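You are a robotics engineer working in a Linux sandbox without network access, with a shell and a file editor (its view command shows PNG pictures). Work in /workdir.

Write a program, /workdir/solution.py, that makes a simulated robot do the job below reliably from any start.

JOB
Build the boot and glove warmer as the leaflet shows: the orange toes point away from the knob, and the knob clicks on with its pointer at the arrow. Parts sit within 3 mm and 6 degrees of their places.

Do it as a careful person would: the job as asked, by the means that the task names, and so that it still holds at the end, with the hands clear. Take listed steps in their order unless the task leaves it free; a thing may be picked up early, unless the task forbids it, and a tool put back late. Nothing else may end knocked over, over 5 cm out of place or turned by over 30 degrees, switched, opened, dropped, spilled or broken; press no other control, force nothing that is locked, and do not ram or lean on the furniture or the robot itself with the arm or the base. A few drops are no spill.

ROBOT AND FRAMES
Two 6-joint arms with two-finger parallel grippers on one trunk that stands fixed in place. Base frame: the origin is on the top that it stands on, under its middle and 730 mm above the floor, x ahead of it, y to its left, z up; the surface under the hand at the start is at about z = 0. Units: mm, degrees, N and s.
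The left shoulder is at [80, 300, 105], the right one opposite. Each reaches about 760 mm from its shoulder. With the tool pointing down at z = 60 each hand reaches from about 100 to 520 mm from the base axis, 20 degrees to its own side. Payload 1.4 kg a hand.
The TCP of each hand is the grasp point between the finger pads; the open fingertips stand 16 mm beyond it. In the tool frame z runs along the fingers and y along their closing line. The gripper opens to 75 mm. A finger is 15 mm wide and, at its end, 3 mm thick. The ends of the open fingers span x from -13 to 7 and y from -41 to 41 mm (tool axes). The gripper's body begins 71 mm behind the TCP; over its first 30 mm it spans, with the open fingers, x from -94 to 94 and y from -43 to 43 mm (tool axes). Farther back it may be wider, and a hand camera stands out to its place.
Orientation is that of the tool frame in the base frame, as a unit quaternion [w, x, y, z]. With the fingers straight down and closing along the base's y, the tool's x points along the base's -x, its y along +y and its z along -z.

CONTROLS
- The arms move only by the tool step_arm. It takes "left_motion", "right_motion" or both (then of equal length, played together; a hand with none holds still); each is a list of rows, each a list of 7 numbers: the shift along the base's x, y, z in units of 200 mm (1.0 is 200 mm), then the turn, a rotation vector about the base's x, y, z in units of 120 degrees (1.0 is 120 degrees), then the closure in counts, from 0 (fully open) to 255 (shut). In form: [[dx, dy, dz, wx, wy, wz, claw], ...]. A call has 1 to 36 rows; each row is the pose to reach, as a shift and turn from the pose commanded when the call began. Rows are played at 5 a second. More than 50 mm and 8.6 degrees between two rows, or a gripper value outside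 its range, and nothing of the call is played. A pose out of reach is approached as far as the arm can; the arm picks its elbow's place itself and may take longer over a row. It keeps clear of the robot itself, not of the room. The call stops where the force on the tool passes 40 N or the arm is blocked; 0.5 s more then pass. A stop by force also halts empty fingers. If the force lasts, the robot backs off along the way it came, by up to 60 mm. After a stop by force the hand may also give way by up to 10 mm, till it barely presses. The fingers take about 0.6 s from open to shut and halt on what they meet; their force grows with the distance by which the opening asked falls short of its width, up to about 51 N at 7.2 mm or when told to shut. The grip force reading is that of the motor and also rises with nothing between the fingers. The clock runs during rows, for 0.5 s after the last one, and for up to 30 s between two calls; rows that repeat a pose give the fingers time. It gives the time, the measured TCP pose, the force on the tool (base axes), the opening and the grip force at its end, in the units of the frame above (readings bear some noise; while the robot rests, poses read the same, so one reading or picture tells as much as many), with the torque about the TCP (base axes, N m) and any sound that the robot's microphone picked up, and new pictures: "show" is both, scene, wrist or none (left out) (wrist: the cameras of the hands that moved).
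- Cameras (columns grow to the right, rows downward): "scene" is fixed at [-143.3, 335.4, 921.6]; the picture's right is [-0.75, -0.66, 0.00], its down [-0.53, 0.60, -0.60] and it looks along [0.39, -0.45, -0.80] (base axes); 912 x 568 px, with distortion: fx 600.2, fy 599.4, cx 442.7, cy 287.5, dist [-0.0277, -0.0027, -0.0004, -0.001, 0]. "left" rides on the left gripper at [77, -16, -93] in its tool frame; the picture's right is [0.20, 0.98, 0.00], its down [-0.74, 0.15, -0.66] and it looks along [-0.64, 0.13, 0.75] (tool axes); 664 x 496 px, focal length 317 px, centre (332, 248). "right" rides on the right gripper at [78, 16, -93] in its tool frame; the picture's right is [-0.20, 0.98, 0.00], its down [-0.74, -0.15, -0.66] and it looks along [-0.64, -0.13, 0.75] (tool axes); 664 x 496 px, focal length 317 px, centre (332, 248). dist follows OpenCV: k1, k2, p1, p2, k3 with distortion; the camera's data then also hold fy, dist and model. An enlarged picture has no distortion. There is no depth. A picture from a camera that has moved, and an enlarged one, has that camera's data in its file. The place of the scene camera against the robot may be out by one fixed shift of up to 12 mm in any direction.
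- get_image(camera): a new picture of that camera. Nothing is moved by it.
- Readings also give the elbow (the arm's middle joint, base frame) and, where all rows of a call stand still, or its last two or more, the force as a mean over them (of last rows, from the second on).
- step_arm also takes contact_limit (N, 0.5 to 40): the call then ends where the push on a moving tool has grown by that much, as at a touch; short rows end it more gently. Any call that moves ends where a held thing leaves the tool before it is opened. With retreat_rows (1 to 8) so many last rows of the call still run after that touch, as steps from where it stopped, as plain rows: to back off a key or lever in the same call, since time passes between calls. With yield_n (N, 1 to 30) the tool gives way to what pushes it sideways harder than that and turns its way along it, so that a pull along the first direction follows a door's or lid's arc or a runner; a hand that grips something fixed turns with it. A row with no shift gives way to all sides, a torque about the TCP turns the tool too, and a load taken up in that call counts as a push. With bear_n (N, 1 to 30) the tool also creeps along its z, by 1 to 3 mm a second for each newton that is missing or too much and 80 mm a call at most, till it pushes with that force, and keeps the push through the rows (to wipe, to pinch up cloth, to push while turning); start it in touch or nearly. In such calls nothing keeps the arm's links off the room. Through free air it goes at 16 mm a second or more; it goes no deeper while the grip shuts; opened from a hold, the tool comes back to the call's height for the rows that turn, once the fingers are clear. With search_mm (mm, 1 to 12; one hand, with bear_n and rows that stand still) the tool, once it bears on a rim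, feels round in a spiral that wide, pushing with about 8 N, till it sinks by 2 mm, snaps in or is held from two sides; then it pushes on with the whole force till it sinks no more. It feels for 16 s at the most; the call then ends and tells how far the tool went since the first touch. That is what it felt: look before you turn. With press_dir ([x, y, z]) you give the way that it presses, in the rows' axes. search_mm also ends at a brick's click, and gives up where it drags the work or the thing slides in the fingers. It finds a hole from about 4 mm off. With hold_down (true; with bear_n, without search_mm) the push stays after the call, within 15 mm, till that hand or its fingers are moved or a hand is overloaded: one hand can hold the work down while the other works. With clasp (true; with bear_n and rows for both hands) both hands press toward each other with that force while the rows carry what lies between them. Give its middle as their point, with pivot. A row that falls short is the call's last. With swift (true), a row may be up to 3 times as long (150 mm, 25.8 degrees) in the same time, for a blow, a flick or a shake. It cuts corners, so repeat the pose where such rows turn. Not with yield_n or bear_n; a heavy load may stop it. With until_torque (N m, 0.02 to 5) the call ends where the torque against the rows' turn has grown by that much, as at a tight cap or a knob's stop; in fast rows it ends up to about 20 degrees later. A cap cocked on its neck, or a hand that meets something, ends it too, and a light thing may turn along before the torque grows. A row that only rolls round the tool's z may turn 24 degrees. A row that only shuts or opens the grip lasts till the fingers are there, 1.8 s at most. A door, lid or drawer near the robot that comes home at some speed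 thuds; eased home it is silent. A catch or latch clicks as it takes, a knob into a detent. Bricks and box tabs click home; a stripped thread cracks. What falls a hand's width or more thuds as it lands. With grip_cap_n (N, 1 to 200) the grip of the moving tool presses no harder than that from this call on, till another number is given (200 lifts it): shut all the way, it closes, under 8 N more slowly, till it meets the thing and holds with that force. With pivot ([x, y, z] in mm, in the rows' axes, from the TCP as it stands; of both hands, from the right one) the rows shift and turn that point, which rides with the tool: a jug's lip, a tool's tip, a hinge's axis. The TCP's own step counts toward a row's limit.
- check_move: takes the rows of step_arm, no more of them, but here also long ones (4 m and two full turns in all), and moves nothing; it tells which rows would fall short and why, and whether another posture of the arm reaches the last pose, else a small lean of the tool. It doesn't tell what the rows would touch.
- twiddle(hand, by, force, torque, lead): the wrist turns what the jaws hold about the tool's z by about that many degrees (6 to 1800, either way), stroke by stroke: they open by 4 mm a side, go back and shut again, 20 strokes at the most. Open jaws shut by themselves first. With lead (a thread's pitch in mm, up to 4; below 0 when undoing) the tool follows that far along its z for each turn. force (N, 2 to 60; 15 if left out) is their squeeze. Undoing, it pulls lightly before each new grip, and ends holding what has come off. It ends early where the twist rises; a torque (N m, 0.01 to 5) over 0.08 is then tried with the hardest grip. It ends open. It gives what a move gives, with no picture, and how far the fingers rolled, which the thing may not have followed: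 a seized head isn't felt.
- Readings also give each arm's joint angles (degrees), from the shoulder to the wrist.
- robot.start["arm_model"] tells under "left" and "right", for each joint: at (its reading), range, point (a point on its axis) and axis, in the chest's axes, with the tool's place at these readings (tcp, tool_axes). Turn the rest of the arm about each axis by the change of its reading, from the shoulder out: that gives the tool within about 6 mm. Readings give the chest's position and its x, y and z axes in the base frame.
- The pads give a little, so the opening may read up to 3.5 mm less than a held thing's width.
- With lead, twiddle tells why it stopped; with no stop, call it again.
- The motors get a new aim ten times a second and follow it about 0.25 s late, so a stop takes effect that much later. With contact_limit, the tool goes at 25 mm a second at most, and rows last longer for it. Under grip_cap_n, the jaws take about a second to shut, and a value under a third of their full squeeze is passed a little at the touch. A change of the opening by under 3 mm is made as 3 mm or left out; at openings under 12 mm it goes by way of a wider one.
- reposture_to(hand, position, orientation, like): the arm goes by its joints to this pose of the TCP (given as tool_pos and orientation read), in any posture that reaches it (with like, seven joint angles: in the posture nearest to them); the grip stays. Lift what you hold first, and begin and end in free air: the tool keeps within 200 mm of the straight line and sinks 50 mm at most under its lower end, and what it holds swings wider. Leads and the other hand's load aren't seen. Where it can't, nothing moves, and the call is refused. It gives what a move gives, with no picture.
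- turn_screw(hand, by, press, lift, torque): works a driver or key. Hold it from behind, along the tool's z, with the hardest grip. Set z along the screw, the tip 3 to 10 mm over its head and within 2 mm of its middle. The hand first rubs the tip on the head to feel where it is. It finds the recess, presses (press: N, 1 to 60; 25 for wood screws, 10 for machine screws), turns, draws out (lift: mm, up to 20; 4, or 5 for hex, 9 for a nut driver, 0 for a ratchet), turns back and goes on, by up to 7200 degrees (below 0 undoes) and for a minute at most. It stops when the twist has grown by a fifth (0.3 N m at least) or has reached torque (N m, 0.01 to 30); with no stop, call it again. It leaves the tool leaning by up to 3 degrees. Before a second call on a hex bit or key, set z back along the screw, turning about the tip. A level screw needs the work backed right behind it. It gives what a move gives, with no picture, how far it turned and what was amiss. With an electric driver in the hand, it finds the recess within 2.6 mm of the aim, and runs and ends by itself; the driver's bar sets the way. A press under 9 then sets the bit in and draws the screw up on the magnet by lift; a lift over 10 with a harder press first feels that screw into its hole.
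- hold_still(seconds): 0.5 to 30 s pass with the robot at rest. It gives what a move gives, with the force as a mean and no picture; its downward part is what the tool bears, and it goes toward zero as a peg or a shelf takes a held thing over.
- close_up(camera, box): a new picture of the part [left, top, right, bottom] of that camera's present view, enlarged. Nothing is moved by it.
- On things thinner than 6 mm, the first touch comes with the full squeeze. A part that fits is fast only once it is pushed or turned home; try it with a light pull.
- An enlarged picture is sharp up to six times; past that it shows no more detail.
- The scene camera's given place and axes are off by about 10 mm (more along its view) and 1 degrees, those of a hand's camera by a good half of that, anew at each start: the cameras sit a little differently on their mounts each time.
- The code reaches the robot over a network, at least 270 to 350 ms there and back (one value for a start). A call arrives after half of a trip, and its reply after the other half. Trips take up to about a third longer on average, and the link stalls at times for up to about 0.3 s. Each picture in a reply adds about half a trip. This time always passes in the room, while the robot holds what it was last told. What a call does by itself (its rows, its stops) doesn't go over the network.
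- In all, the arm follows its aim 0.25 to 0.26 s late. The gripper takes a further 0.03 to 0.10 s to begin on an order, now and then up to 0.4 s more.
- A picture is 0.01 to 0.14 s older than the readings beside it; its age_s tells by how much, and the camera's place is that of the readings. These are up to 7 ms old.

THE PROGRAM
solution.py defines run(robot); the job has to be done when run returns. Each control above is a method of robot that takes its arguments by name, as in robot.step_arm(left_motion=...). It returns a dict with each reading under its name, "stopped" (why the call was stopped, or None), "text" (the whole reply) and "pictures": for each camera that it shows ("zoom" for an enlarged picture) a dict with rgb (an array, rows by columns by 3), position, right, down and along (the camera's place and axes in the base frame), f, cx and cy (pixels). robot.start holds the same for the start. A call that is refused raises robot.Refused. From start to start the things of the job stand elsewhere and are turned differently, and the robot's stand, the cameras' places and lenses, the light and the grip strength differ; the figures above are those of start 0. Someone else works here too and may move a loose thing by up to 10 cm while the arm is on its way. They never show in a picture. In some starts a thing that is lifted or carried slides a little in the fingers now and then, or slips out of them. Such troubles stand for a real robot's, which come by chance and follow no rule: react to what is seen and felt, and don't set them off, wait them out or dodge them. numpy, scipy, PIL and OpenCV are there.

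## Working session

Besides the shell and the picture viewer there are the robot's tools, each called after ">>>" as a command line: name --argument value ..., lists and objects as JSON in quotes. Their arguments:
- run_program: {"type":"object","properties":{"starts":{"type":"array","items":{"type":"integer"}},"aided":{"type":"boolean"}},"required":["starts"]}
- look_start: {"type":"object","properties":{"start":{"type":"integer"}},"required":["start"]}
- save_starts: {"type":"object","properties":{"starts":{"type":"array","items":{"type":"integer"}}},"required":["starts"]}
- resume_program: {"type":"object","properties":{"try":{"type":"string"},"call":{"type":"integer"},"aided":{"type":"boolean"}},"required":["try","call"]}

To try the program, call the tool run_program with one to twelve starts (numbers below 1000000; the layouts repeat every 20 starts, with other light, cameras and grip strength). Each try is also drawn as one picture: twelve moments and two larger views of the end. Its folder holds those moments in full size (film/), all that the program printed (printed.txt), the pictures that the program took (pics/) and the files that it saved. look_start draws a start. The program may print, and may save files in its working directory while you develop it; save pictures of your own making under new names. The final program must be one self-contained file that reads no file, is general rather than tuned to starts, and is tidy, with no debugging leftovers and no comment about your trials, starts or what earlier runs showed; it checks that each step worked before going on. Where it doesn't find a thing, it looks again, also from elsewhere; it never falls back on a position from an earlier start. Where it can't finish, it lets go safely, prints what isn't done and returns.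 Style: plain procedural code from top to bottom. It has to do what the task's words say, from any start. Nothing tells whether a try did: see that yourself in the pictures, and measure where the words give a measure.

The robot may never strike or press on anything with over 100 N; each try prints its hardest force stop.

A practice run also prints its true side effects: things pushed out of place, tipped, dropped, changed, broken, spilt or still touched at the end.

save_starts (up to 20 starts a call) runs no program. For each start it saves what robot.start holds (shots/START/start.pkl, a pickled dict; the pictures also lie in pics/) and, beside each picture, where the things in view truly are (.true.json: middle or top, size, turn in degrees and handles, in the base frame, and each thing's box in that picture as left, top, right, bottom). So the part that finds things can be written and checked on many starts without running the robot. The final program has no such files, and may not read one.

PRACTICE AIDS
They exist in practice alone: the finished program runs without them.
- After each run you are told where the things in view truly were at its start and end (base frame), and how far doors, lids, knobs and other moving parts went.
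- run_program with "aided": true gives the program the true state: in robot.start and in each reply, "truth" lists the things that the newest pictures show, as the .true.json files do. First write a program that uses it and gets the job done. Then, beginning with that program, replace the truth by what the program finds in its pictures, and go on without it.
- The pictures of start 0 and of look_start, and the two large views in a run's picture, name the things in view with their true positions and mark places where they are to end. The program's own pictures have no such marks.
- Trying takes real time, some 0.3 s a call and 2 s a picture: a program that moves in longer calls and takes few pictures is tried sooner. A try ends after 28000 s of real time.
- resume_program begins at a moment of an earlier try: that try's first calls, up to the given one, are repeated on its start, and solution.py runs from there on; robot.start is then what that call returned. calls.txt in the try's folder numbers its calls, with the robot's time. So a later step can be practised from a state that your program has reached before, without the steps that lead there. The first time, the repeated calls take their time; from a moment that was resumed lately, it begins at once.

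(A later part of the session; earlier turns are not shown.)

```bash
cd /workdir && cat src/a_geom.py src/b_models.py
```

```text
"""Build the boot and glove warmer in the order of its leaflet.

The hand cameras survey the table and are calibrated on the fingers and on the things they see.
Each part is then measured where it stands, gripped, measured again in the hand, lined up over
its seat, pushed home and checked. Units are mm, degrees and N; poses are 4 x 4 matrices, and
most functions of poses and joint angles also take arrays of them.
"""
from types import SimpleNamespace

import cv2
import numpy as np
from scipy.linalg import block_diag
from scipy.sparse.csgraph import dijkstra
from scipy.spatial import cKDTree
from scipy.spatial.transform import Rotation


class Trouble(Exception):
    """A step did not work."""


# ---------------------------------------------------------------- poses

def rotation(axis, angle):
    c, s = np.cos(np.radians(angle)), np.sin(np.radians(angle))
    i, j = (axis + 1) % 3, (axis + 2) % 3
    T = np.zeros(np.shape(angle) + (4, 4))
    T[..., axis, axis] = T[..., 3, 3] = 1
    T[..., i, i], T[..., i, j], T[..., j, i], T[..., j, j] = c, -s, s, c
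    return T


def rot_x(angle):
    return rotation(0, angle)


def rot_y(angle):
    return rotation(1, angle)


def rot_z(angle):
    return rotation(2, angle)


def shift(x, y, z):
    T = np.zeros(np.broadcast(x, y, z).shape + (4, 4)) + np.eye(4)
    T[..., 0, 3], T[..., 1, 3], T[..., 2, 3] = x, y, z
    return T


def pose(axes, position):
    T = np.eye(4)
    T[:3, :3], T[:3, 3] = axes, position
    return T


def inverse(T):
    return np.linalg.inv(T)


def apply(T, points):
    if np.ndim(points) == 1:
        return T[..., :3, :3] @ points + T[..., :3, 3]
    return np.asarray(points) @ T[..., :3, :3].swapaxes(-1, -2) + T[..., None, :3, 3]


def from_twist(twist):
    """Pose from six numbers: a shift and a rotation vector."""
    T = shift(twist[..., 0], twist[..., 1], twist[..., 2])
    T[..., :3, :3] = Rotation.from_rotvec(twist[..., 3:], degrees=True).as_matrix()
    return T


def to_twist(T):
    return np.concatenate([T[..., :3, 3], Rotation.from_matrix(T[..., :3, :3]).as_rotvec(degrees=True)], axis=-1)


def gap(A, B):
    """Distance and angle between two poses."""
    cosine = (np.sum(A[..., :3, :3] * B[..., :3, :3], axis=(-1, -2)) - 1) / 2
    return np.linalg.norm(A[..., :3, 3] - B[..., :3, 3], axis=-1), np.degrees(np.arccos(np.clip(cosine, -1, 1)))


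def heading(T):
    return np.degrees(np.arctan2(T[1, 0], T[0, 0]))


def lean(T):
    return np.degrees(np.arccos(np.clip(T[..., 2, 2], -1, 1)))


# ---------------------------------------------------------------- the arms

SIDE = {'left': -1.0, 'right': 1.0}
OTHER = {'left': 'right', 'right': 'left'}
JOINT_LOW = np.array([-148.0, -88, 2, -88, 2, -118])
JOINT_HIGH = np.array([173.0, 118, 149, 88, 178, 118])
TOOL_DOWN = rot_y(180)
UPPER_ARM, FOREARM, WRIST = 264.0, (245.0, 60.0), 74.0
TOOL_OFFSET = np.array([44.0, 0, 166.3])


def arm_origin(hand):
    return np.array([60.0, -300 * SIDE[hand], 104.9])


def link_poses(hand, q):
    """Frames of the six links and of the tool."""
    s, q = SIDE[hand], np.moveaxis(q, -1, 0)
    frames = [shift(*arm_origin(hand)) @ rot_z(s * q[0])]
    for step in (shift(20, 0, 0) @ rot_y(q[1]),
                 shift(0, 0, UPPER_ARM) @ rot_y(q[2] - 90),
                 shift(FOREARM[0], 0, FOREARM[1]) @ rot_y(q[3] - 90),
                 shift(0, 0, -WRIST) @ rot_x(s * (90 - q[4])),
                 rot_z(-s * q[5]),
                 TOOL_DOWN @ shift(*TOOL_OFFSET)):
        frames.append(frames[-1] @ step)
    return frames


def tool_pose(hand, q):
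    return link_poses(hand, q)[-1]


def solve_joints(hand, T):
    """Elbow-up joint angles for a tool pose, with NaN among them if it is too far away."""
    s = SIDE[hand]
    wrist = apply(T, -TOOL_OFFSET) - arm_origin(hand)
    yaw = np.arctan2(wrist[..., 1], wrist[..., 0])
    M = rot_z(-np.degrees(yaw)) @ T @ TOOL_DOWN
    pitch = np.arctan2(M[..., 0, 2], M[..., 2, 2])
    side = np.arcsin(-np.clip(M[..., 1, 2], -1, 1))
    roll = np.arctan2(M[..., 1, 0], M[..., 1, 1])
    x = np.hypot(wrist[..., 0], wrist[..., 1]) - 20 + WRIST * np.sin(pitch)
    z = wrist[..., 2] + WRIST * np.cos(pitch)
    a, b, d = UPPER_ARM, np.hypot(*FOREARM), np.hypot(x, z)
    d = np.where((d > 20) & (d < a + b - 3), d, np.nan)
    shoulder = np.arctan2(x, z) - np.arccos((a * a + d * d - b * b) / (2 * a * d))
    elbow = np.arccos((d * d - a * a - b * b) / (2 * a * b)) + np.arctan2(FOREARM[1], FOREARM[0])
    return np.degrees(np.stack([s * yaw, shoulder, elbow, pitch - shoulder - elbow + np.pi,
                                np.pi / 2 - s * side, -s * roll], axis=-1))


def gravity_torques(q):
    """Torques of the arm's own weight about its joints, in N m."""
    upper, fore, wrist = np.moveaxis(np.radians(np.cumsum(q[..., 1:4], axis=-1) - (0, 90, 180)), -1, 0)
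    loads = np.stack([8.2 * np.sin(upper), 4.8 * np.cos(fore - 0.26), -1.5 * np.sin(wrist)], axis=-1)
    return loads @ np.array([[0, 1, 0, 0, 0, 0], [0, 1, 1, 0, 0, 0], [0, 1, 1, 1, 0, 0]])


def sensitivity(model, state, used):
    """Change of the model's pose, as a twist, with each of the used entries of the state."""
    A = np.zeros((6, len(state)))
    A[:, used] = to_twist(inverse(model(state)) @ model(state + 0.01 * np.eye(len(state))[used])).T / 0.01
    return A


def read_joints(reply, hand):
    """Joint angles, refined by the finer reading of the tool's pose."""
    w, x, y, z = reply[hand + '_orientation']
    q = np.delete(np.array(reply[hand + '_joint angles'], float), 2)
    miss = to_twist(inverse(tool_pose(hand, q)) @ pose(Rotation.from_quat([x, y, z, w]).as_matrix(), reply[hand + '_tool_pos']))
    A = sensitivity(lambda angles: tool_pose(hand, angles), q, np.arange(6))
    return q + np.linalg.solve(A.T @ A + np.eye(6), A.T @ miss)


def camera_mount(hand):
    s = SIDE[hand]
    axes = np.array([[-0.2035 * s, 0.979, 0], [-0.7385, -0.1535 * s, -0.6565], [-0.643, -0.1335 * s, 0.754]])
    return pose(Rotation.from_matrix(axes.T).as_matrix(), (77.0, 16.0 * s, -93.0))


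# ---------------------------------------------------------------- calibration
# One state vector holds five groups of six numbers for each arm: the joints' offsets, scale errors
# and sag under load, and the errors in the mounts of the arm and of its camera. After them come
# the place and heading of each thing on the table.

MOUNT = {hand: camera_mount(hand) for hand in SIDE}
ARM_STATE = {'left': slice(0, 30), 'right': slice(30, 60)}
ARM_MEAN = np.ravel([[0] * 6, [0] * 6, [0, 0.2, 0.03, 0.45, 0, 0], [0, 0, 0, 0, -0.3, 0], [0] * 6])
ARM_SPREAD = np.ravel([[0.8, 0.8, 0.8, 2, 2, 4], [0.5] * 6, [0.01, 0.2, 0.1, 0.4, 0.01, 0.01],
                       [9, 6, 4, 0.3, 0.5, 0.01], [4, 4, 8, 0.6, 0.6, 0.6]])
JOINT_PLAY = np.array([0.12, 0.08, 0.08, 0.15, 0.15, 0.15])


def joint_errors(state, hand, q):
    arm = state[..., ARM_STATE[hand]]
    return arm[..., :6] + arm[..., 6:12] * (q - (0, 0, 90, 0, 90, 0)) / 100 + arm[..., 12:18] * gravity_torques(q)


def arm_error(state, hand):
    origin = arm_origin(hand)
    return shift(*origin) @ from_twist(state[..., ARM_STATE[hand]][..., 18:24]) @ shift(*-origin)


def true_links(state, hand, q):
    """Where the links and the tool truly are at these joint readings."""
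    error = arm_error(state, hand)
    return [error @ T for T in link_poses(hand, q + joint_errors(state, hand, q))]


def true_tool(state, hand, q):
    return true_links(state, hand, q)[-1]


def true_mount(state, hand):
    return MOUNT[hand] @ from_twist(state[..., ARM_STATE[hand]][..., 24:])


def true_camera(state, hand, q):
    return true_tool(state, hand, q) @ true_mount(state, hand)


def joints_for(state, hand, T):
    """Joint readings at which the tool truly has the pose T."""
    q = solve_joints(hand, inverse(arm_error(state, hand)) @ T)
    return q - joint_errors(state, hand, q - joint_errors(state, hand, q))


def joint_room(q):
    """Degrees left to the nearest joint limit."""
    return np.nan_to_num(np.minimum(q - JOINT_LOW, JOINT_HIGH - q).min(-1), nan=-99)


def thing_pose(state, thing):
    x, y, turn = np.moveaxis(state[..., thing.slot], -1, 0)
    return shift(x, y, 0) @ rot_z(turn) @ thing.stance


# ---------------------------------------------------------------- shapes of the parts
# A shape is a list of convex pieces and a table of marks: edges drawn on its faces. A row of that
# table holds a point, the edge's direction, the face's normal and the edge's sign: 1 if the mark
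# is darker than its surroundings, -1 if it is lighter.

def directions(around, levels):
    return np.array([[np.cos(up) * np.cos(a), np.cos(up) * np.sin(a), np.sin(up)]
                     for up in np.linspace(-np.pi / 2, np.pi / 2, levels + 2)[1:-1]
                     for a in np.arange(around) * 2 * np.pi / around] + [[0, 0, 1], [0, 0, -1]])


FACETS = directions(16, 7)


def piece(points, distinct=False):
    """Convex hull of the points. A distinct piece stands out even from the rest of its shape."""
    points = np.asarray(points, float)
    centre = (points.min(0) + points.max(0)) / 2
    return SimpleNamespace(points=points, reach=(points @ FACETS.T).max(0), centre=centre,
                           radius=np.linalg.norm(points - centre, axis=1).max(), distinct=distinct)


def turned(profile, x=0.0, y=0.0, distinct=False):
    """Convex solid of revolution from (radius, height) pairs."""
    angles = np.arange(64) * np.pi / 32
    return piece(np.vstack([np.c_[x + r * np.cos(angles), y + r * np.sin(angles), np.full(64, z)]
                            for r, z in profile]), distinct)


def rounded(corners, radius):
    """Convex hull of equal balls."""
    return piece((np.array(corners, float)[:, None] + radius * FACETS).reshape(-1, 3))


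def block(low, high, radius=0.0):
    corners = [(x, y, z) for x in (low[0] + radius, high[0] - radius)
               for y in (low[1] + radius, high[1] - radius) for z in (low[2] + radius, high[2] - radius)]
    return rounded(corners, radius) if radius else piece(corners)


def mark(corners, sign, spacing=3.0):
    """Edges of a flat polygon whose corners run anticlockwise, seen from outside."""
    corners = np.array(corners, float)
    normal = np.cross(corners[1] - corners[0], corners[2] - corners[1])
    rows = []
    for a, b in zip(corners, np.roll(corners, -1, 0)):
        length = np.linalg.norm(b - a)
        count = max(1, int(length / spacing))
        for k in range(count):
            rows.append([*(a + (b - a) * (k + 1) / (count + 1)), *(b - a) / length,
                         *normal / np.linalg.norm(normal), sign])
    return np.array(rows)


def bar(x0, x1, half_width, z, sign, turn=0.0, origin=(0, 0, 0)):
    corners = [(x0, -half_width, z), (x1, -half_width, z), (x1, half_width, z), (x0, half_width, z)]
    return mark(apply(shift(*origin) @ rot_z(turn), corners), sign)


def grille(x, y, z, spokes):
    """The eight openings in a spigot; without the spokes if their heading isn't known."""
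    rows = []
    for k in range(8):
        for angle in (15, 30):
            T = shift(x, y, z) @ rot_z(45 * k + angle)
            rows.append([*apply(T, (13.3, 0, 0)), *T[:3, 1], 0, 0, 1, 1])
        T = shift(x, y, z) @ rot_z(45 * k)
        for r in (6.5, 11.0) if spokes else ():
            rows += [[*apply(T, (r, 1.15 * s, 0)), *T[:3, 0] * s, 0, 0, 1, 1] for s in (1, -1)]
    return np.array(rows)


def spigot(z, x=0.0, y=0.0, distinct=False):
    return turned([(16.95, z), (16.95, z + 16.1), (15.15, z + 17.9)], x, y, distinct)


def shape(pieces, marks=(), **facts):
    points = np.vstack([p.points for p in pieces])
    return SimpleNamespace(pieces=pieces, marks=np.vstack([np.zeros((0, 10)), *marks]),
                           low=points.min(0), high=points.max(0), **facts)


def tube_shape(length, colour):
    body = turned([(20.4, 0), (21, 0.6), (21, length - 0.6), (20.4, length)])
    return shape([body, spigot(length)], [grille(0, 0, length + 18, False)], colours=[colour], round=True)


def boot_shape():
    outline = [(-17, 24), (18, 24), (48, 44), (48, 52), (-17, 52)]
    body = rounded([(x, y, z) for x, z in outline for y in (-17, 17)], 4)
    vents = [bar(x - 1.5, x + 1.5, 13, 56, 1) for x in (2, 10, 18, 26, 34)]
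    return shape([turned([(20.4, 0), (21, 0.6), (21, 20)]), body], vents, colours=['orange'], round=False)


def filter_shape():
    mesh = [mark([(6 * s, -30 * s, 5), (6 * s, 30 * s, 5), (6 * s, 30 * s, 41), (6 * s, -30 * s, 41)], 1)
            for s in (1, -1)]
    return shape([block((-6, -35, 0), (6, 35, 46), 1), block((-6, -15, 45), (6, 15, 62), 1.5)], mesh,
                 colours=['pale', 'black', 'brown'], round=False)


FRONT_SEATS = [(-36.0, 97.0), (-36.0, -97.0)]
REAR_SEATS = [(42.0, 55.0), (42.0, -55.0)]
SLOT_X, SHAFT_X, DECK, REST_FLOOR = -4.0, -46.0, 60.0, 5.0


def base_shape():
    seats = FRONT_SEATS + REAR_SEATS
    marks = [grille(x, y, DECK + 17.9, True) for x, y in seats] + [bar(SLOT_X - 6.5, SLOT_X + 6.5, 35.5, DECK, 1)]
    marks += [bar(17.7, 22.3, 0.8, DECK + 0.35, -1, 30 * k, (-44, 0, 0)) for k in range(-4, 5)]
    marks.append(mark([(-60, 0, DECK + 0.35), (-68.3, 4.3, DECK + 0.35), (-68.3, -4.3, DECK + 0.35)], -1, 2.5))
    marks += [mark([(-75.2, y + 1.65, 15.7), (-75.2, y - 1.65, 15.7), (-75.2, y - 1.65, 48.1), (-75.2, y + 1.65, 48.1)], 1, 20)
              for k in range(7) for y in (73.5 + 7 * k, -73.5 - 7 * k)]
    pieces = [block((-74.9, -129.8, 3.8), (74.8, 129.8, DECK), 6)] + [spigot(DECK, x, y, True) for x, y in seats]
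    pieces.append(turned([(3, DECK), (3, DECK + 10), (1.8, DECK + 11.2)], SHAFT_X, 0, True))
    return shape(pieces, marks, colours=['blue'], round=False)


SHAPES = {
    'base': base_shape(),
    'filter': filter_shape(),
    'rest': shape([block((-22, -44, 0), (22, 44, 18), 1)], colours=['brown'], round=False),
    'knob': shape([turned([(15, 0), (15, 8), (14.2, 17), (13.5, 18)])], colours=['pale'], round=True),
    'short tube': tube_shape(70, 'black'),
    'long tube': tube_shape(100, 'pale'),
    'glove nozzle': shape([turned([(20.4, 0), (21, 0.6), (21, 28), (18.5, 44), (14, 59), (12.5, 62.5), (10, 64)])],
                          colours=['yellow'], round=True),
    'boot nozzle': boot_shape(),
}

# A finger's outer front edge and inner back edge as (x, distance from the pad, z) in the tool frame.
FINGER_FRONT = [(6.9, 2.6, 15.6), (6.8, 5, 3.1), (6.9, 7.4, -11.1), (7.2, 10.4, -19.2), (7.1, 16.7, -33.9), (7.1, 19.6, -41)]
FINGER_BACK = [(6.2, 0.1, 15.5), (-3.9, 0.1, 15.4), (-15.4, 0.1, 3), (-20.6, 0.4, -2.8), (-42.4, 1.8, -27)]
FINGER_PIECES = [
    [(7, 0, 16), (7, 3, 16), (-4, 0, 16), (-4, 3, 16), (7, 0, -11), (7, 7.5, -11), (-28, 0, -11), (-28, 6, -11)],
    [(7, 0, -11), (7, 7.5, -11), (-28, 0, -11), (-28, 6, -11), (9, 0, -41), (9, 20, -41), (-56, 0, -41), (-56, 15, -41)],
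    [(9, 0, -41), (9, 20, -41), (-56, 0, -41), (-56, 15, -41), (14, 0, -66), (14, 22, -66), (-78, 0, -66), (-78, 22, -66)]]


def hand_shape(opening):
    pieces = [piece([(x, s * (opening / 2 + y), z) for x, y, z in corners])
              for corners in FINGER_PIECES for s in (1, -1)]
    return shape(pieces + [block((-94, -58, -100), (10, 58, -62))], colours=['black', 'pale', 'blue'])


def finger_edges(opening):
    """Outline of the fingers as the hand's own camera sees it: points, directions and signs."""
    rows = []
    for s in (1, -1):
        line = np.array([(x, s * (opening / 2 + y), z) for x, y, z in FINGER_FRONT[::-1] + FINGER_BACK])[::s]
        for a, b in zip(line, line[1:]):
            length = np.linalg.norm(b - a)
            count = max(1, int(length / 1.5))
            rows += [[*(a + (b - a) * (k + 0.5) / count), *(b - a) / length, 1] for k in range(count)]
    return np.array(rows)


def rod(a, b, radius):
    return piece((np.array([a, b], float)[:, None] + radius * directions(8, 3)).reshape(-1, 3))


POLE = ((-5.0, 0.0, 90.0), (-130.0, 0.0, 560.0))
STAND = shape([turned([(48, 0), (48, 45), (35, 110)]), rod(*POLE, 28)]
              + [turned([(45, 0), (45, 70)], 60, y) for y in (300, -300)]
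              + [block((22, y - 102, 0), (98, y + 102, 8)) for y in (300, -300)], colours=['black', 'pale', 'blue'])


def arm_shape(f, with_hand):
    """Generous shape of an arm with the link frames f."""
    pieces = [rod(f[0][:3, 3] - (0, 0, 30), f[1][:3, 3], 48), rod(f[1][:3, 3], f[2][:3, 3], 42)]
    if with_hand:
        pieces += [rod(f[2][:3, 3], f[3][:3, 3], 55), rod(f[3][:3, 3], apply(f[6], (-44, 0, -90)), 75),
                   rod(*apply(f[6], [(-20, 0, -20), (-44, 0, -80)]), 65),
                   rod(*apply(f[6], [(77, 0, -93), (0, 0, -105)]), 35)]
    return shape(pieces, colours=['black', 'pale', 'blue'])
```

```bash
cd /workdir && cat src/c_vision.py
```

```text
# ---------------------------------------------------------------- fitting shapes to pictures
# A body is a pair of a shape and its pose. Edges are rows of a point, a direction and a sign
# (0 for an outline, which may be lighter or darker than what lies behind it).

def make_view(picture, reply, hand):
    """A hand camera's picture with the readings that go with it."""
    image = cv2.GaussianBlur(picture['rgb'].astype(np.float32), (0, 0), 0.7)
    return SimpleNamespace(image=image, f=picture['f'], centre=np.array([picture['cx'], picture['cy']]) - 0.5,
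                           size=np.array(image.shape[1::-1]), slopes={}, hand=hand, q=read_joints(reply, hand),
                           other_q=read_joints(reply, OTHER[hand]), opening=reply[hand + '_grip_width'])


def project(view, points):
    return points[..., :2] / np.maximum(points[..., 2:], 5) * view.f + view.centre


def in_picture(view, pixels, border=4):
    return np.all((pixels > border) & (pixels < view.size - 1 - border), axis=-1)


def sample(image, pixels):
    pixels = np.clip(pixels, -9, 9999).astype(np.float32)
    return cv2.remap(image, pixels[..., 0], pixels[..., 1], cv2.INTER_LINEAR, borderMode=cv2.BORDER_REPLICATE)


def blocked(part, eye, points, margin):
    """Which points the convex piece, grown by the margin, hides from the eye."""
    rays = points - eye
    nearest = np.clip(rays @ (part.centre - eye) / np.sum(rays * rays, axis=1), 0, 1)
    near = np.linalg.norm(eye + nearest[:, None] * rays - part.centre, axis=1) < part.radius + margin + 1
    hidden = np.zeros(len(points), bool)
    if near.any():
        rate = rays[near] @ FACETS.T
        rate[rate == 0] = 1e-9
        meet = (part.reach + margin - FACETS @ eye) / rate
        enter, leave = np.where(rate < 0, meet, 0).max(1), np.where(rate > 0, meet, 9).min(1)
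        hidden[near] = (enter < leave) & (enter < 1)
    return hidden


def hidden_by(bodies, eye, points, margin, spare=None):
    hidden = np.zeros(len(points), bool)
    for number, (form, T) in enumerate(bodies):
        back = inverse(T)
        local_eye, local = apply(back, eye), apply(back, points)
        for index, part in enumerate(form.pieces):
            if (number, index) != spare:
                hidden |= blocked(part, local_eye, local, margin)
    return hidden


def outline(part, eye, step):
    """Edges along the outline of a convex piece, about `step` radians apart as the eye sees them."""
    ahead = -FACETS[np.argmax(FACETS @ eye - part.reach)]
    across = np.cross(ahead, (0.36, 0.48, 0.8))
    across /= np.linalg.norm(across)
    rays = part.points - eye
    flat = np.c_[rays @ across, rays @ np.cross(ahead, across)] / np.maximum(rays @ ahead, 1e-3)[:, None]
    corners = part.points[cv2.convexHull((flat * 100).astype(np.float32), clockwise=True, returnPoints=False)[:, 0]]
    sides = np.roll(corners, -1, 0) - corners
    middles = corners + sides / 2 - eye
    spans = np.linalg.norm(np.cross(sides, middles), axis=1) / np.sum(middles * middles, axis=1)
    ends = np.cumsum(spans)
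    places = np.arange(step / 2, ends[-1], step)
    k = np.searchsorted(ends, places)
    points = corners[k] + sides[k] * (1 - (ends[k] - places) / spans[k])[:, None]
    return np.c_[points, sides[k] / np.linalg.norm(sides[k], axis=1)[:, None], np.zeros(len(k))]


def visible_edges(view, T, bodies, screens):
    """Edges of the bodies that the view shows. T takes their common frame to the camera's, where the screens lie."""
    eye = inverse(T)[:3, 3]
    groups = []
    for number, (form, place) in enumerate(bodies):
        local_eye = apply(inverse(place), eye)
        step = np.clip(2.5 / np.linalg.norm(local_eye), 2.5 / view.f, 8 / view.f)
        sight = local_eye - form.marks[:, :3]
        facing = np.sum(sight * form.marks[:, 6:9], axis=1) > 0.3 * np.linalg.norm(sight, axis=1)
        lists = [(None, form.marks[facing][:, [0, 1, 2, 3, 4, 5, 9]])]
        lists += [((number, index), outline(part, local_eye, step)) for index, part in enumerate(form.pieces)]
        for own, edges in lists:
            edges = np.c_[apply(place, edges[:, :3]), edges[:, 3:6] @ place[:3, :3].T, edges[:, 6]]
            seen = apply(T, edges[:, :3])
            edges = edges[(seen[:, 2] > 20) & in_picture(view, project(view, seen))]
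            if len(edges) and own and not form.pieces[own[1]].distinct:
                beyond = eye + (edges[:, :3] - eye) * 2
                siblings = hidden_by([(form, place)], eye, beyond, 0.3, (0, own[1]))
                edges = edges[~siblings & ~hidden_by(bodies, eye, edges[:, :3], 0.3, own)]
            elif len(edges):
                others = bodies[:number] + bodies[number + 1:]
                edges = edges[~hidden_by(others, eye, edges[:, :3], 1.0)]
                edges = edges[~hidden_by([(form, place)], eye, edges[:, :3], -1.0, own and (0, own[1]))]
            groups.append(edges)
    edges = np.vstack(groups)
    return edges[~hidden_by(screens, np.zeros(3), apply(T, edges[:, :3]), 2.0)] if len(edges) else edges


def edges_in_view(view, T, edges):
    """Points in the camera's frame, their pixels and the outward normals there."""
    points = apply(T, edges[:, :3])
    pixels = project(view, points)
    along = project(view, points + 0.1 * edges[:, 3:6] @ T[:3, :3].T) - pixels
    return points, pixels, np.c_[-along[:, 1], along[:, 0]] / (np.linalg.norm(along, axis=1)[:, None] + 1e-9)


def edge_jacobian(view, T, edges, points, normals):
    """Pixels that each edge moves outward for a unit of each twist component."""
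    pull = np.c_[normals, -np.sum(normals * points[:, :2], axis=1) / points[:, 2]] * view.f / points[:, 2:]
    pull = pull @ T[:3, :3]
    return np.c_[pull, np.radians(np.cross(edges[:, :3], pull))]


def find_edges(view, pixels, normals, signs, reach):
    """Offset along each normal of the likeliest step in the picture, and whether there is one."""
    offsets = np.arange(-reach - 1, reach + 1.01, 0.5)
    line = pixels[:, None] + offsets[:, None] * normals[:, None]
    aside = normals[:, None, ::-1] * (0.8, -0.8)
    profile = (sample(view.image, line + aside) + sample(view.image, line - aside)) / 2
    change = profile[:, 2:] - profile[:, :-2]
    strength = np.where(signs[:, None] == 0, np.sqrt(np.mean(change ** 2, axis=2)), change.mean(2) * signs[:, None])
    offsets = offsets[2:-2]
    before, here, after = strength[:, :-2], strength[:, 1:-1], strength[:, 2:]
    peaks = (here >= before) & (here > after) & (here > 1.2 + 0.012 * profile[:, 2:-2].mean(2))
    best = np.argmax(np.where(peaks, here * np.exp(-(offsets / reach) ** 2), -1), axis=1)
    pick = np.arange(len(best)), best
    bend = np.minimum(before[pick] - 2 * here[pick] + after[pick], -1e-6)
    return offsets[best] + np.clip(0.25 * (before[pick] - after[pick]) / bend, -0.3, 0.3), peaks[pick]


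def slope_field(view, blur):
    """Saturated gradients of brightness and of hue."""
    if blur not in view.slopes:
        logs = np.log(view.image + 12)
        layers = []
        for layer in (logs.mean(2), logs[..., 0] - logs[..., 2]):
            layer = cv2.GaussianBlur(layer, (0, 0), blur)
            slope = np.dstack([cv2.Sobel(layer, -1, 1, 0), cv2.Sobel(layer, -1, 0, 1)]) * blur
            layers.append(slope / (np.linalg.norm(slope, axis=2, keepdims=True) + 0.45))
        view.slopes[blur] = np.dstack(layers)
    return view.slopes[blur]


def rough_fit(view, T, edges, spread):
    """Twist, within the covariance `spread`, that lays the edges best on steps in the picture."""
    edges = edges[::1 + len(edges) // 180]
    points, pixels, normals = edges_in_view(view, T, edges)
    J = edge_jacobian(view, T, edges, points, normals)
    root = np.linalg.cholesky(spread + 1e-9 * np.eye(6))
    random = np.random.default_rng(0)
    mean, scatter = np.zeros(6), 1.3 * np.eye(6)
    for _ in range(7):
        wobble = np.sqrt(np.mean(np.sum((J @ root @ scatter) ** 2, axis=1)))
        if wobble < 0.8:
            break
        draws = mean + random.normal(size=(700, 6)) @ scatter.T
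        twists = draws @ root.T
        turns = Rotation.from_rotvec(twists[:, 3:], degrees=True).as_matrix()
        moved = apply(T, edges[:, :3] @ turns.transpose(0, 2, 1) + twists[:, None, :3])
        slope = sample(slope_field(view, 4 if wobble > 12 else 2 if wobble > 4 else 1), project(view, moved))
        light, hue = np.sum(slope[..., :2] * normals, axis=2), np.sum(slope[..., 2:] * normals, axis=2)
        score = np.where(edges[:, 6] == 0, np.maximum(abs(light), abs(hue)), light * edges[:, 6]).mean(1)
        best = draws[np.argsort(0.004 * np.sum(draws ** 2, axis=1) - score)[:20]]
        mean = (best[:3].mean(0) + best.mean(0)) / 2
        scatter = np.linalg.cholesky(0.9 * (best - mean).T @ (best - mean) / len(best) + 0.08 * scatter @ scatter.T)
    return root @ mean


def fit_pose(view, guess, spread, edges_at):
    """Refine a pose in the camera's frame, given the covariance of its twist and a function that lists its edges.

    The result has the pose, the share of the edges that were found and the picture's information about the twist.
    """
    result = SimpleNamespace(pose=guess, share=0.0, count=0)
    edges = edges_at(guess)
    if len(edges) < 12:
        return result
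    stiffness = np.linalg.inv(spread + 1e-9 * np.eye(6))
    T = guess @ from_twist(rough_fit(view, guess, edges, spread))
    for number, reach in enumerate((5, 4, 3, 3, 2, 2, 2)):
        if number in (0, 3):
            edges = edges_at(T)
            if len(edges) < 12:
                return result
        points, pixels, normals = edges_in_view(view, T, edges)
        offsets, found = find_edges(view, pixels, normals, edges[:, 6], reach)
        J = edge_jacobian(view, T, edges, points, normals)
        noise = (0.8 ** 2 + (0.3 * view.f / points[:, 2]) ** 2) * max(1, len(edges) / 150)
        tolerance = np.hypot(0.35 * reach, 0.2 * view.f / points[:, 2])
        astray, step = to_twist(inverse(guess) @ T), np.zeros(6)
        for _ in range(5):
            weights = found / noise / (1 + ((offsets - J @ step) / tolerance / 1.5) ** 2) ** 2
            information, pull = J.T @ (J * weights[:, None]), J.T @ (weights * offsets)
            step = np.linalg.solve(information + stiffness, pull - stiffness @ astray)
        T = T @ from_twist(step)
    good = found & (abs(offsets - J @ step) < 1.2 * tolerance)
    return SimpleNamespace(pose=T, share=good.mean(), count=good.sum(), edges=edges, good=good,
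                           information=information, pull=pull - information @ step,
                           spread=np.linalg.inv(information + stiffness))


# ---------------------------------------------------------------- keeping track of things
# A thing has a kind, a slot in the state, a stance (its pose at the origin with heading 0) and a
# list of the bodies that are attached to it.

def extras_of(kind, stance):
    return [(SHAPES['rest'], inverse(stance))] if kind == 'filter' and stance[2, 3] == REST_FLOOR else []


def add_thing(job, kind, x, y, turn, stance, doubt):
    size = len(job.state)
    job.state = np.r_[job.state, x, y, turn]
    job.spread = block_diag(job.spread, np.diag(np.square([*doubt[:2], 0.1 if SHAPES[kind].round else doubt[2]])))
    return SimpleNamespace(kind=kind, slot=slice(size, size + 3), stance=stance, extras=extras_of(kind, stance),
                           unsure=False, failures=0)


def placed(T, bodies):
    return [(form, T @ place) for form, place in bodies]


def own_bodies(thing):
    return [(SHAPES[thing.kind], np.eye(4))] + thing.extras


def table_bodies(job, but=None):
    return [body for thing in job.things if thing is not but
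            for body in placed(thing_pose(job.state, thing), own_bodies(thing))]


def robot_bodies(job, view):
    """The robot's own bodies that may stand in the view."""
    other = OTHER[view.hand]
    return [(hand_shape(view.opening), true_tool(job.state, view.hand, view.q)), (STAND, np.eye(4)),
            (arm_shape(true_links(job.state, view.hand, view.q), False), np.eye(4)),
            (arm_shape(true_links(job.state, other, view.other_q), True), np.eye(4))]


def held_bodies(job, view):
    if job.held is None:
        return []
    q = view.q if job.held.hand == view.hand else view.other_q
    return [(SHAPES[job.held.kind], true_tool(job.state, job.held.hand, q) @ job.held.pose)]


def view_camera(job, view):
    return true_camera(job.state, view.hand, view.q)


def measure(job, view, model, used, edges_at, doubt=None):
    """Fit what the model places in the camera's frame, within the state's uncertainty or the given doubt.

    The model takes the state followed by the play in the joints, and depends on the used entries.
    """
    start = np.r_[job.state, np.zeros(6)]
    A = sensitivity(model, start, used)
    spread = A @ block_diag(job.spread, np.diag(JOINT_PLAY ** 2)) @ A.T + np.diag([0.1] * 3 + [0.02] * 3)
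    fit = fit_pose(view, model(start), spread if doubt is None else np.diag(np.square(doubt)), edges_at)
    fit.model, fit.used = model, used
    return fit


def absorb(job, view, fit):
    """Correct the state by a fit, unless the two contradict each other."""
    size = len(job.state)
    start = state = np.r_[job.state, np.zeros(6)]
    stiffness = np.linalg.inv(block_diag(job.spread, np.diag(JOINT_PLAY ** 2)))
    for _ in range(2):
        A = sensitivity(fit.model, state, fit.used)
        miss = to_twist(inverse(fit.pose) @ fit.model(state))
        total = stiffness + A.T @ fit.information @ A
        state = state + np.linalg.solve(total, A.T @ (fit.pull - fit.information @ miss) - stiffness @ (state - start))
    miss = to_twist(inverse(fit.pose) @ fit.model(state))
    if (state - start) @ stiffness @ (state - start) + miss @ fit.information @ miss > 50:
        return False
    job.state, job.spread = state[:size], np.linalg.inv(total)[:size, :size]
    view.q = view.q + state[size:]
    return True


def calibrate_on_fingers(job, view):
    edges = finger_edges(view.opening)
    fit = measure(job, view, lambda state: inverse(true_mount(state, view.hand)),
                  np.r_[ARM_STATE[view.hand]][24:], lambda T: edges)
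    return fit.share > 0.85 and absorb(job, view, fit)


def measure_thing(job, view, thing, doubt=None):
    def model(state):
        return inverse(true_camera(state, view.hand, view.q + state[..., -6:])) @ thing_pose(state, thing)

    others = robot_bodies(job, view) + table_bodies(job, thing) + held_bodies(job, view)
    screens = placed(inverse(view_camera(job, view)), others)
    return measure(job, view, model, np.r_[ARM_STATE[view.hand], thing.slot, -6:0],
                   lambda T: visible_edges(view, T, own_bodies(thing), screens), doubt)


def pointer_angle(view, T):
    """Direction of the red pointer on a knob that has the pose T in the camera's frame, or None."""
    angles, radii = np.arange(0, 360, 2), np.arange(4, 12.5, 0.5)
    points = apply(T @ rot_z(angles), np.c_[radii, 0 * radii, 18 + 0 * radii])
    redness = shades(sample(view.image, project(view, points)))[..., 1].mean(1)
    redness -= np.median(redness)
    if redness.max() < 0.1:
        return None
    peak = angles[redness.argmax()]
    offsets = (angles - peak + 180) % 360 - 180
    return peak + np.average(offsets, weights=np.maximum(redness - redness.max() / 3, 0) * (abs(offsets) < 45))


def measure_held(job, view):
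    """Find the part between the fingers, where it may have slid along the pads or swung between them."""
    held, mount = job.held, true_mount(job.state, view.hand)
    slip = to_twist(held.pose @ inverse(held.unslipped)) * (1, 0, 1, 0, 1, 0)
    A = sensitivity(lambda twist: from_twist(twist) @ held.unslipped, slip, np.arange(6))
    spread = A @ np.diag(np.square([3, 0.4, 3, 0.7, 4, 0.7])) @ A.T
    screens = [(hand_shape(view.opening), inverse(mount))]
    fit = fit_pose(view, inverse(mount) @ from_twist(slip) @ held.unslipped, spread,
                   lambda T: visible_edges(view, T, [(SHAPES[held.kind], np.eye(4))], screens))
    if fit.share < 0.5:
        return False
    held.pose = mount @ fit.pose
    if held.kind == 'knob':
        turn = rot_z(pointer_angle(view, fit.pose) or 0)
        held.pose, held.unslipped = held.pose @ turn, held.unslipped @ turn
    return True
```

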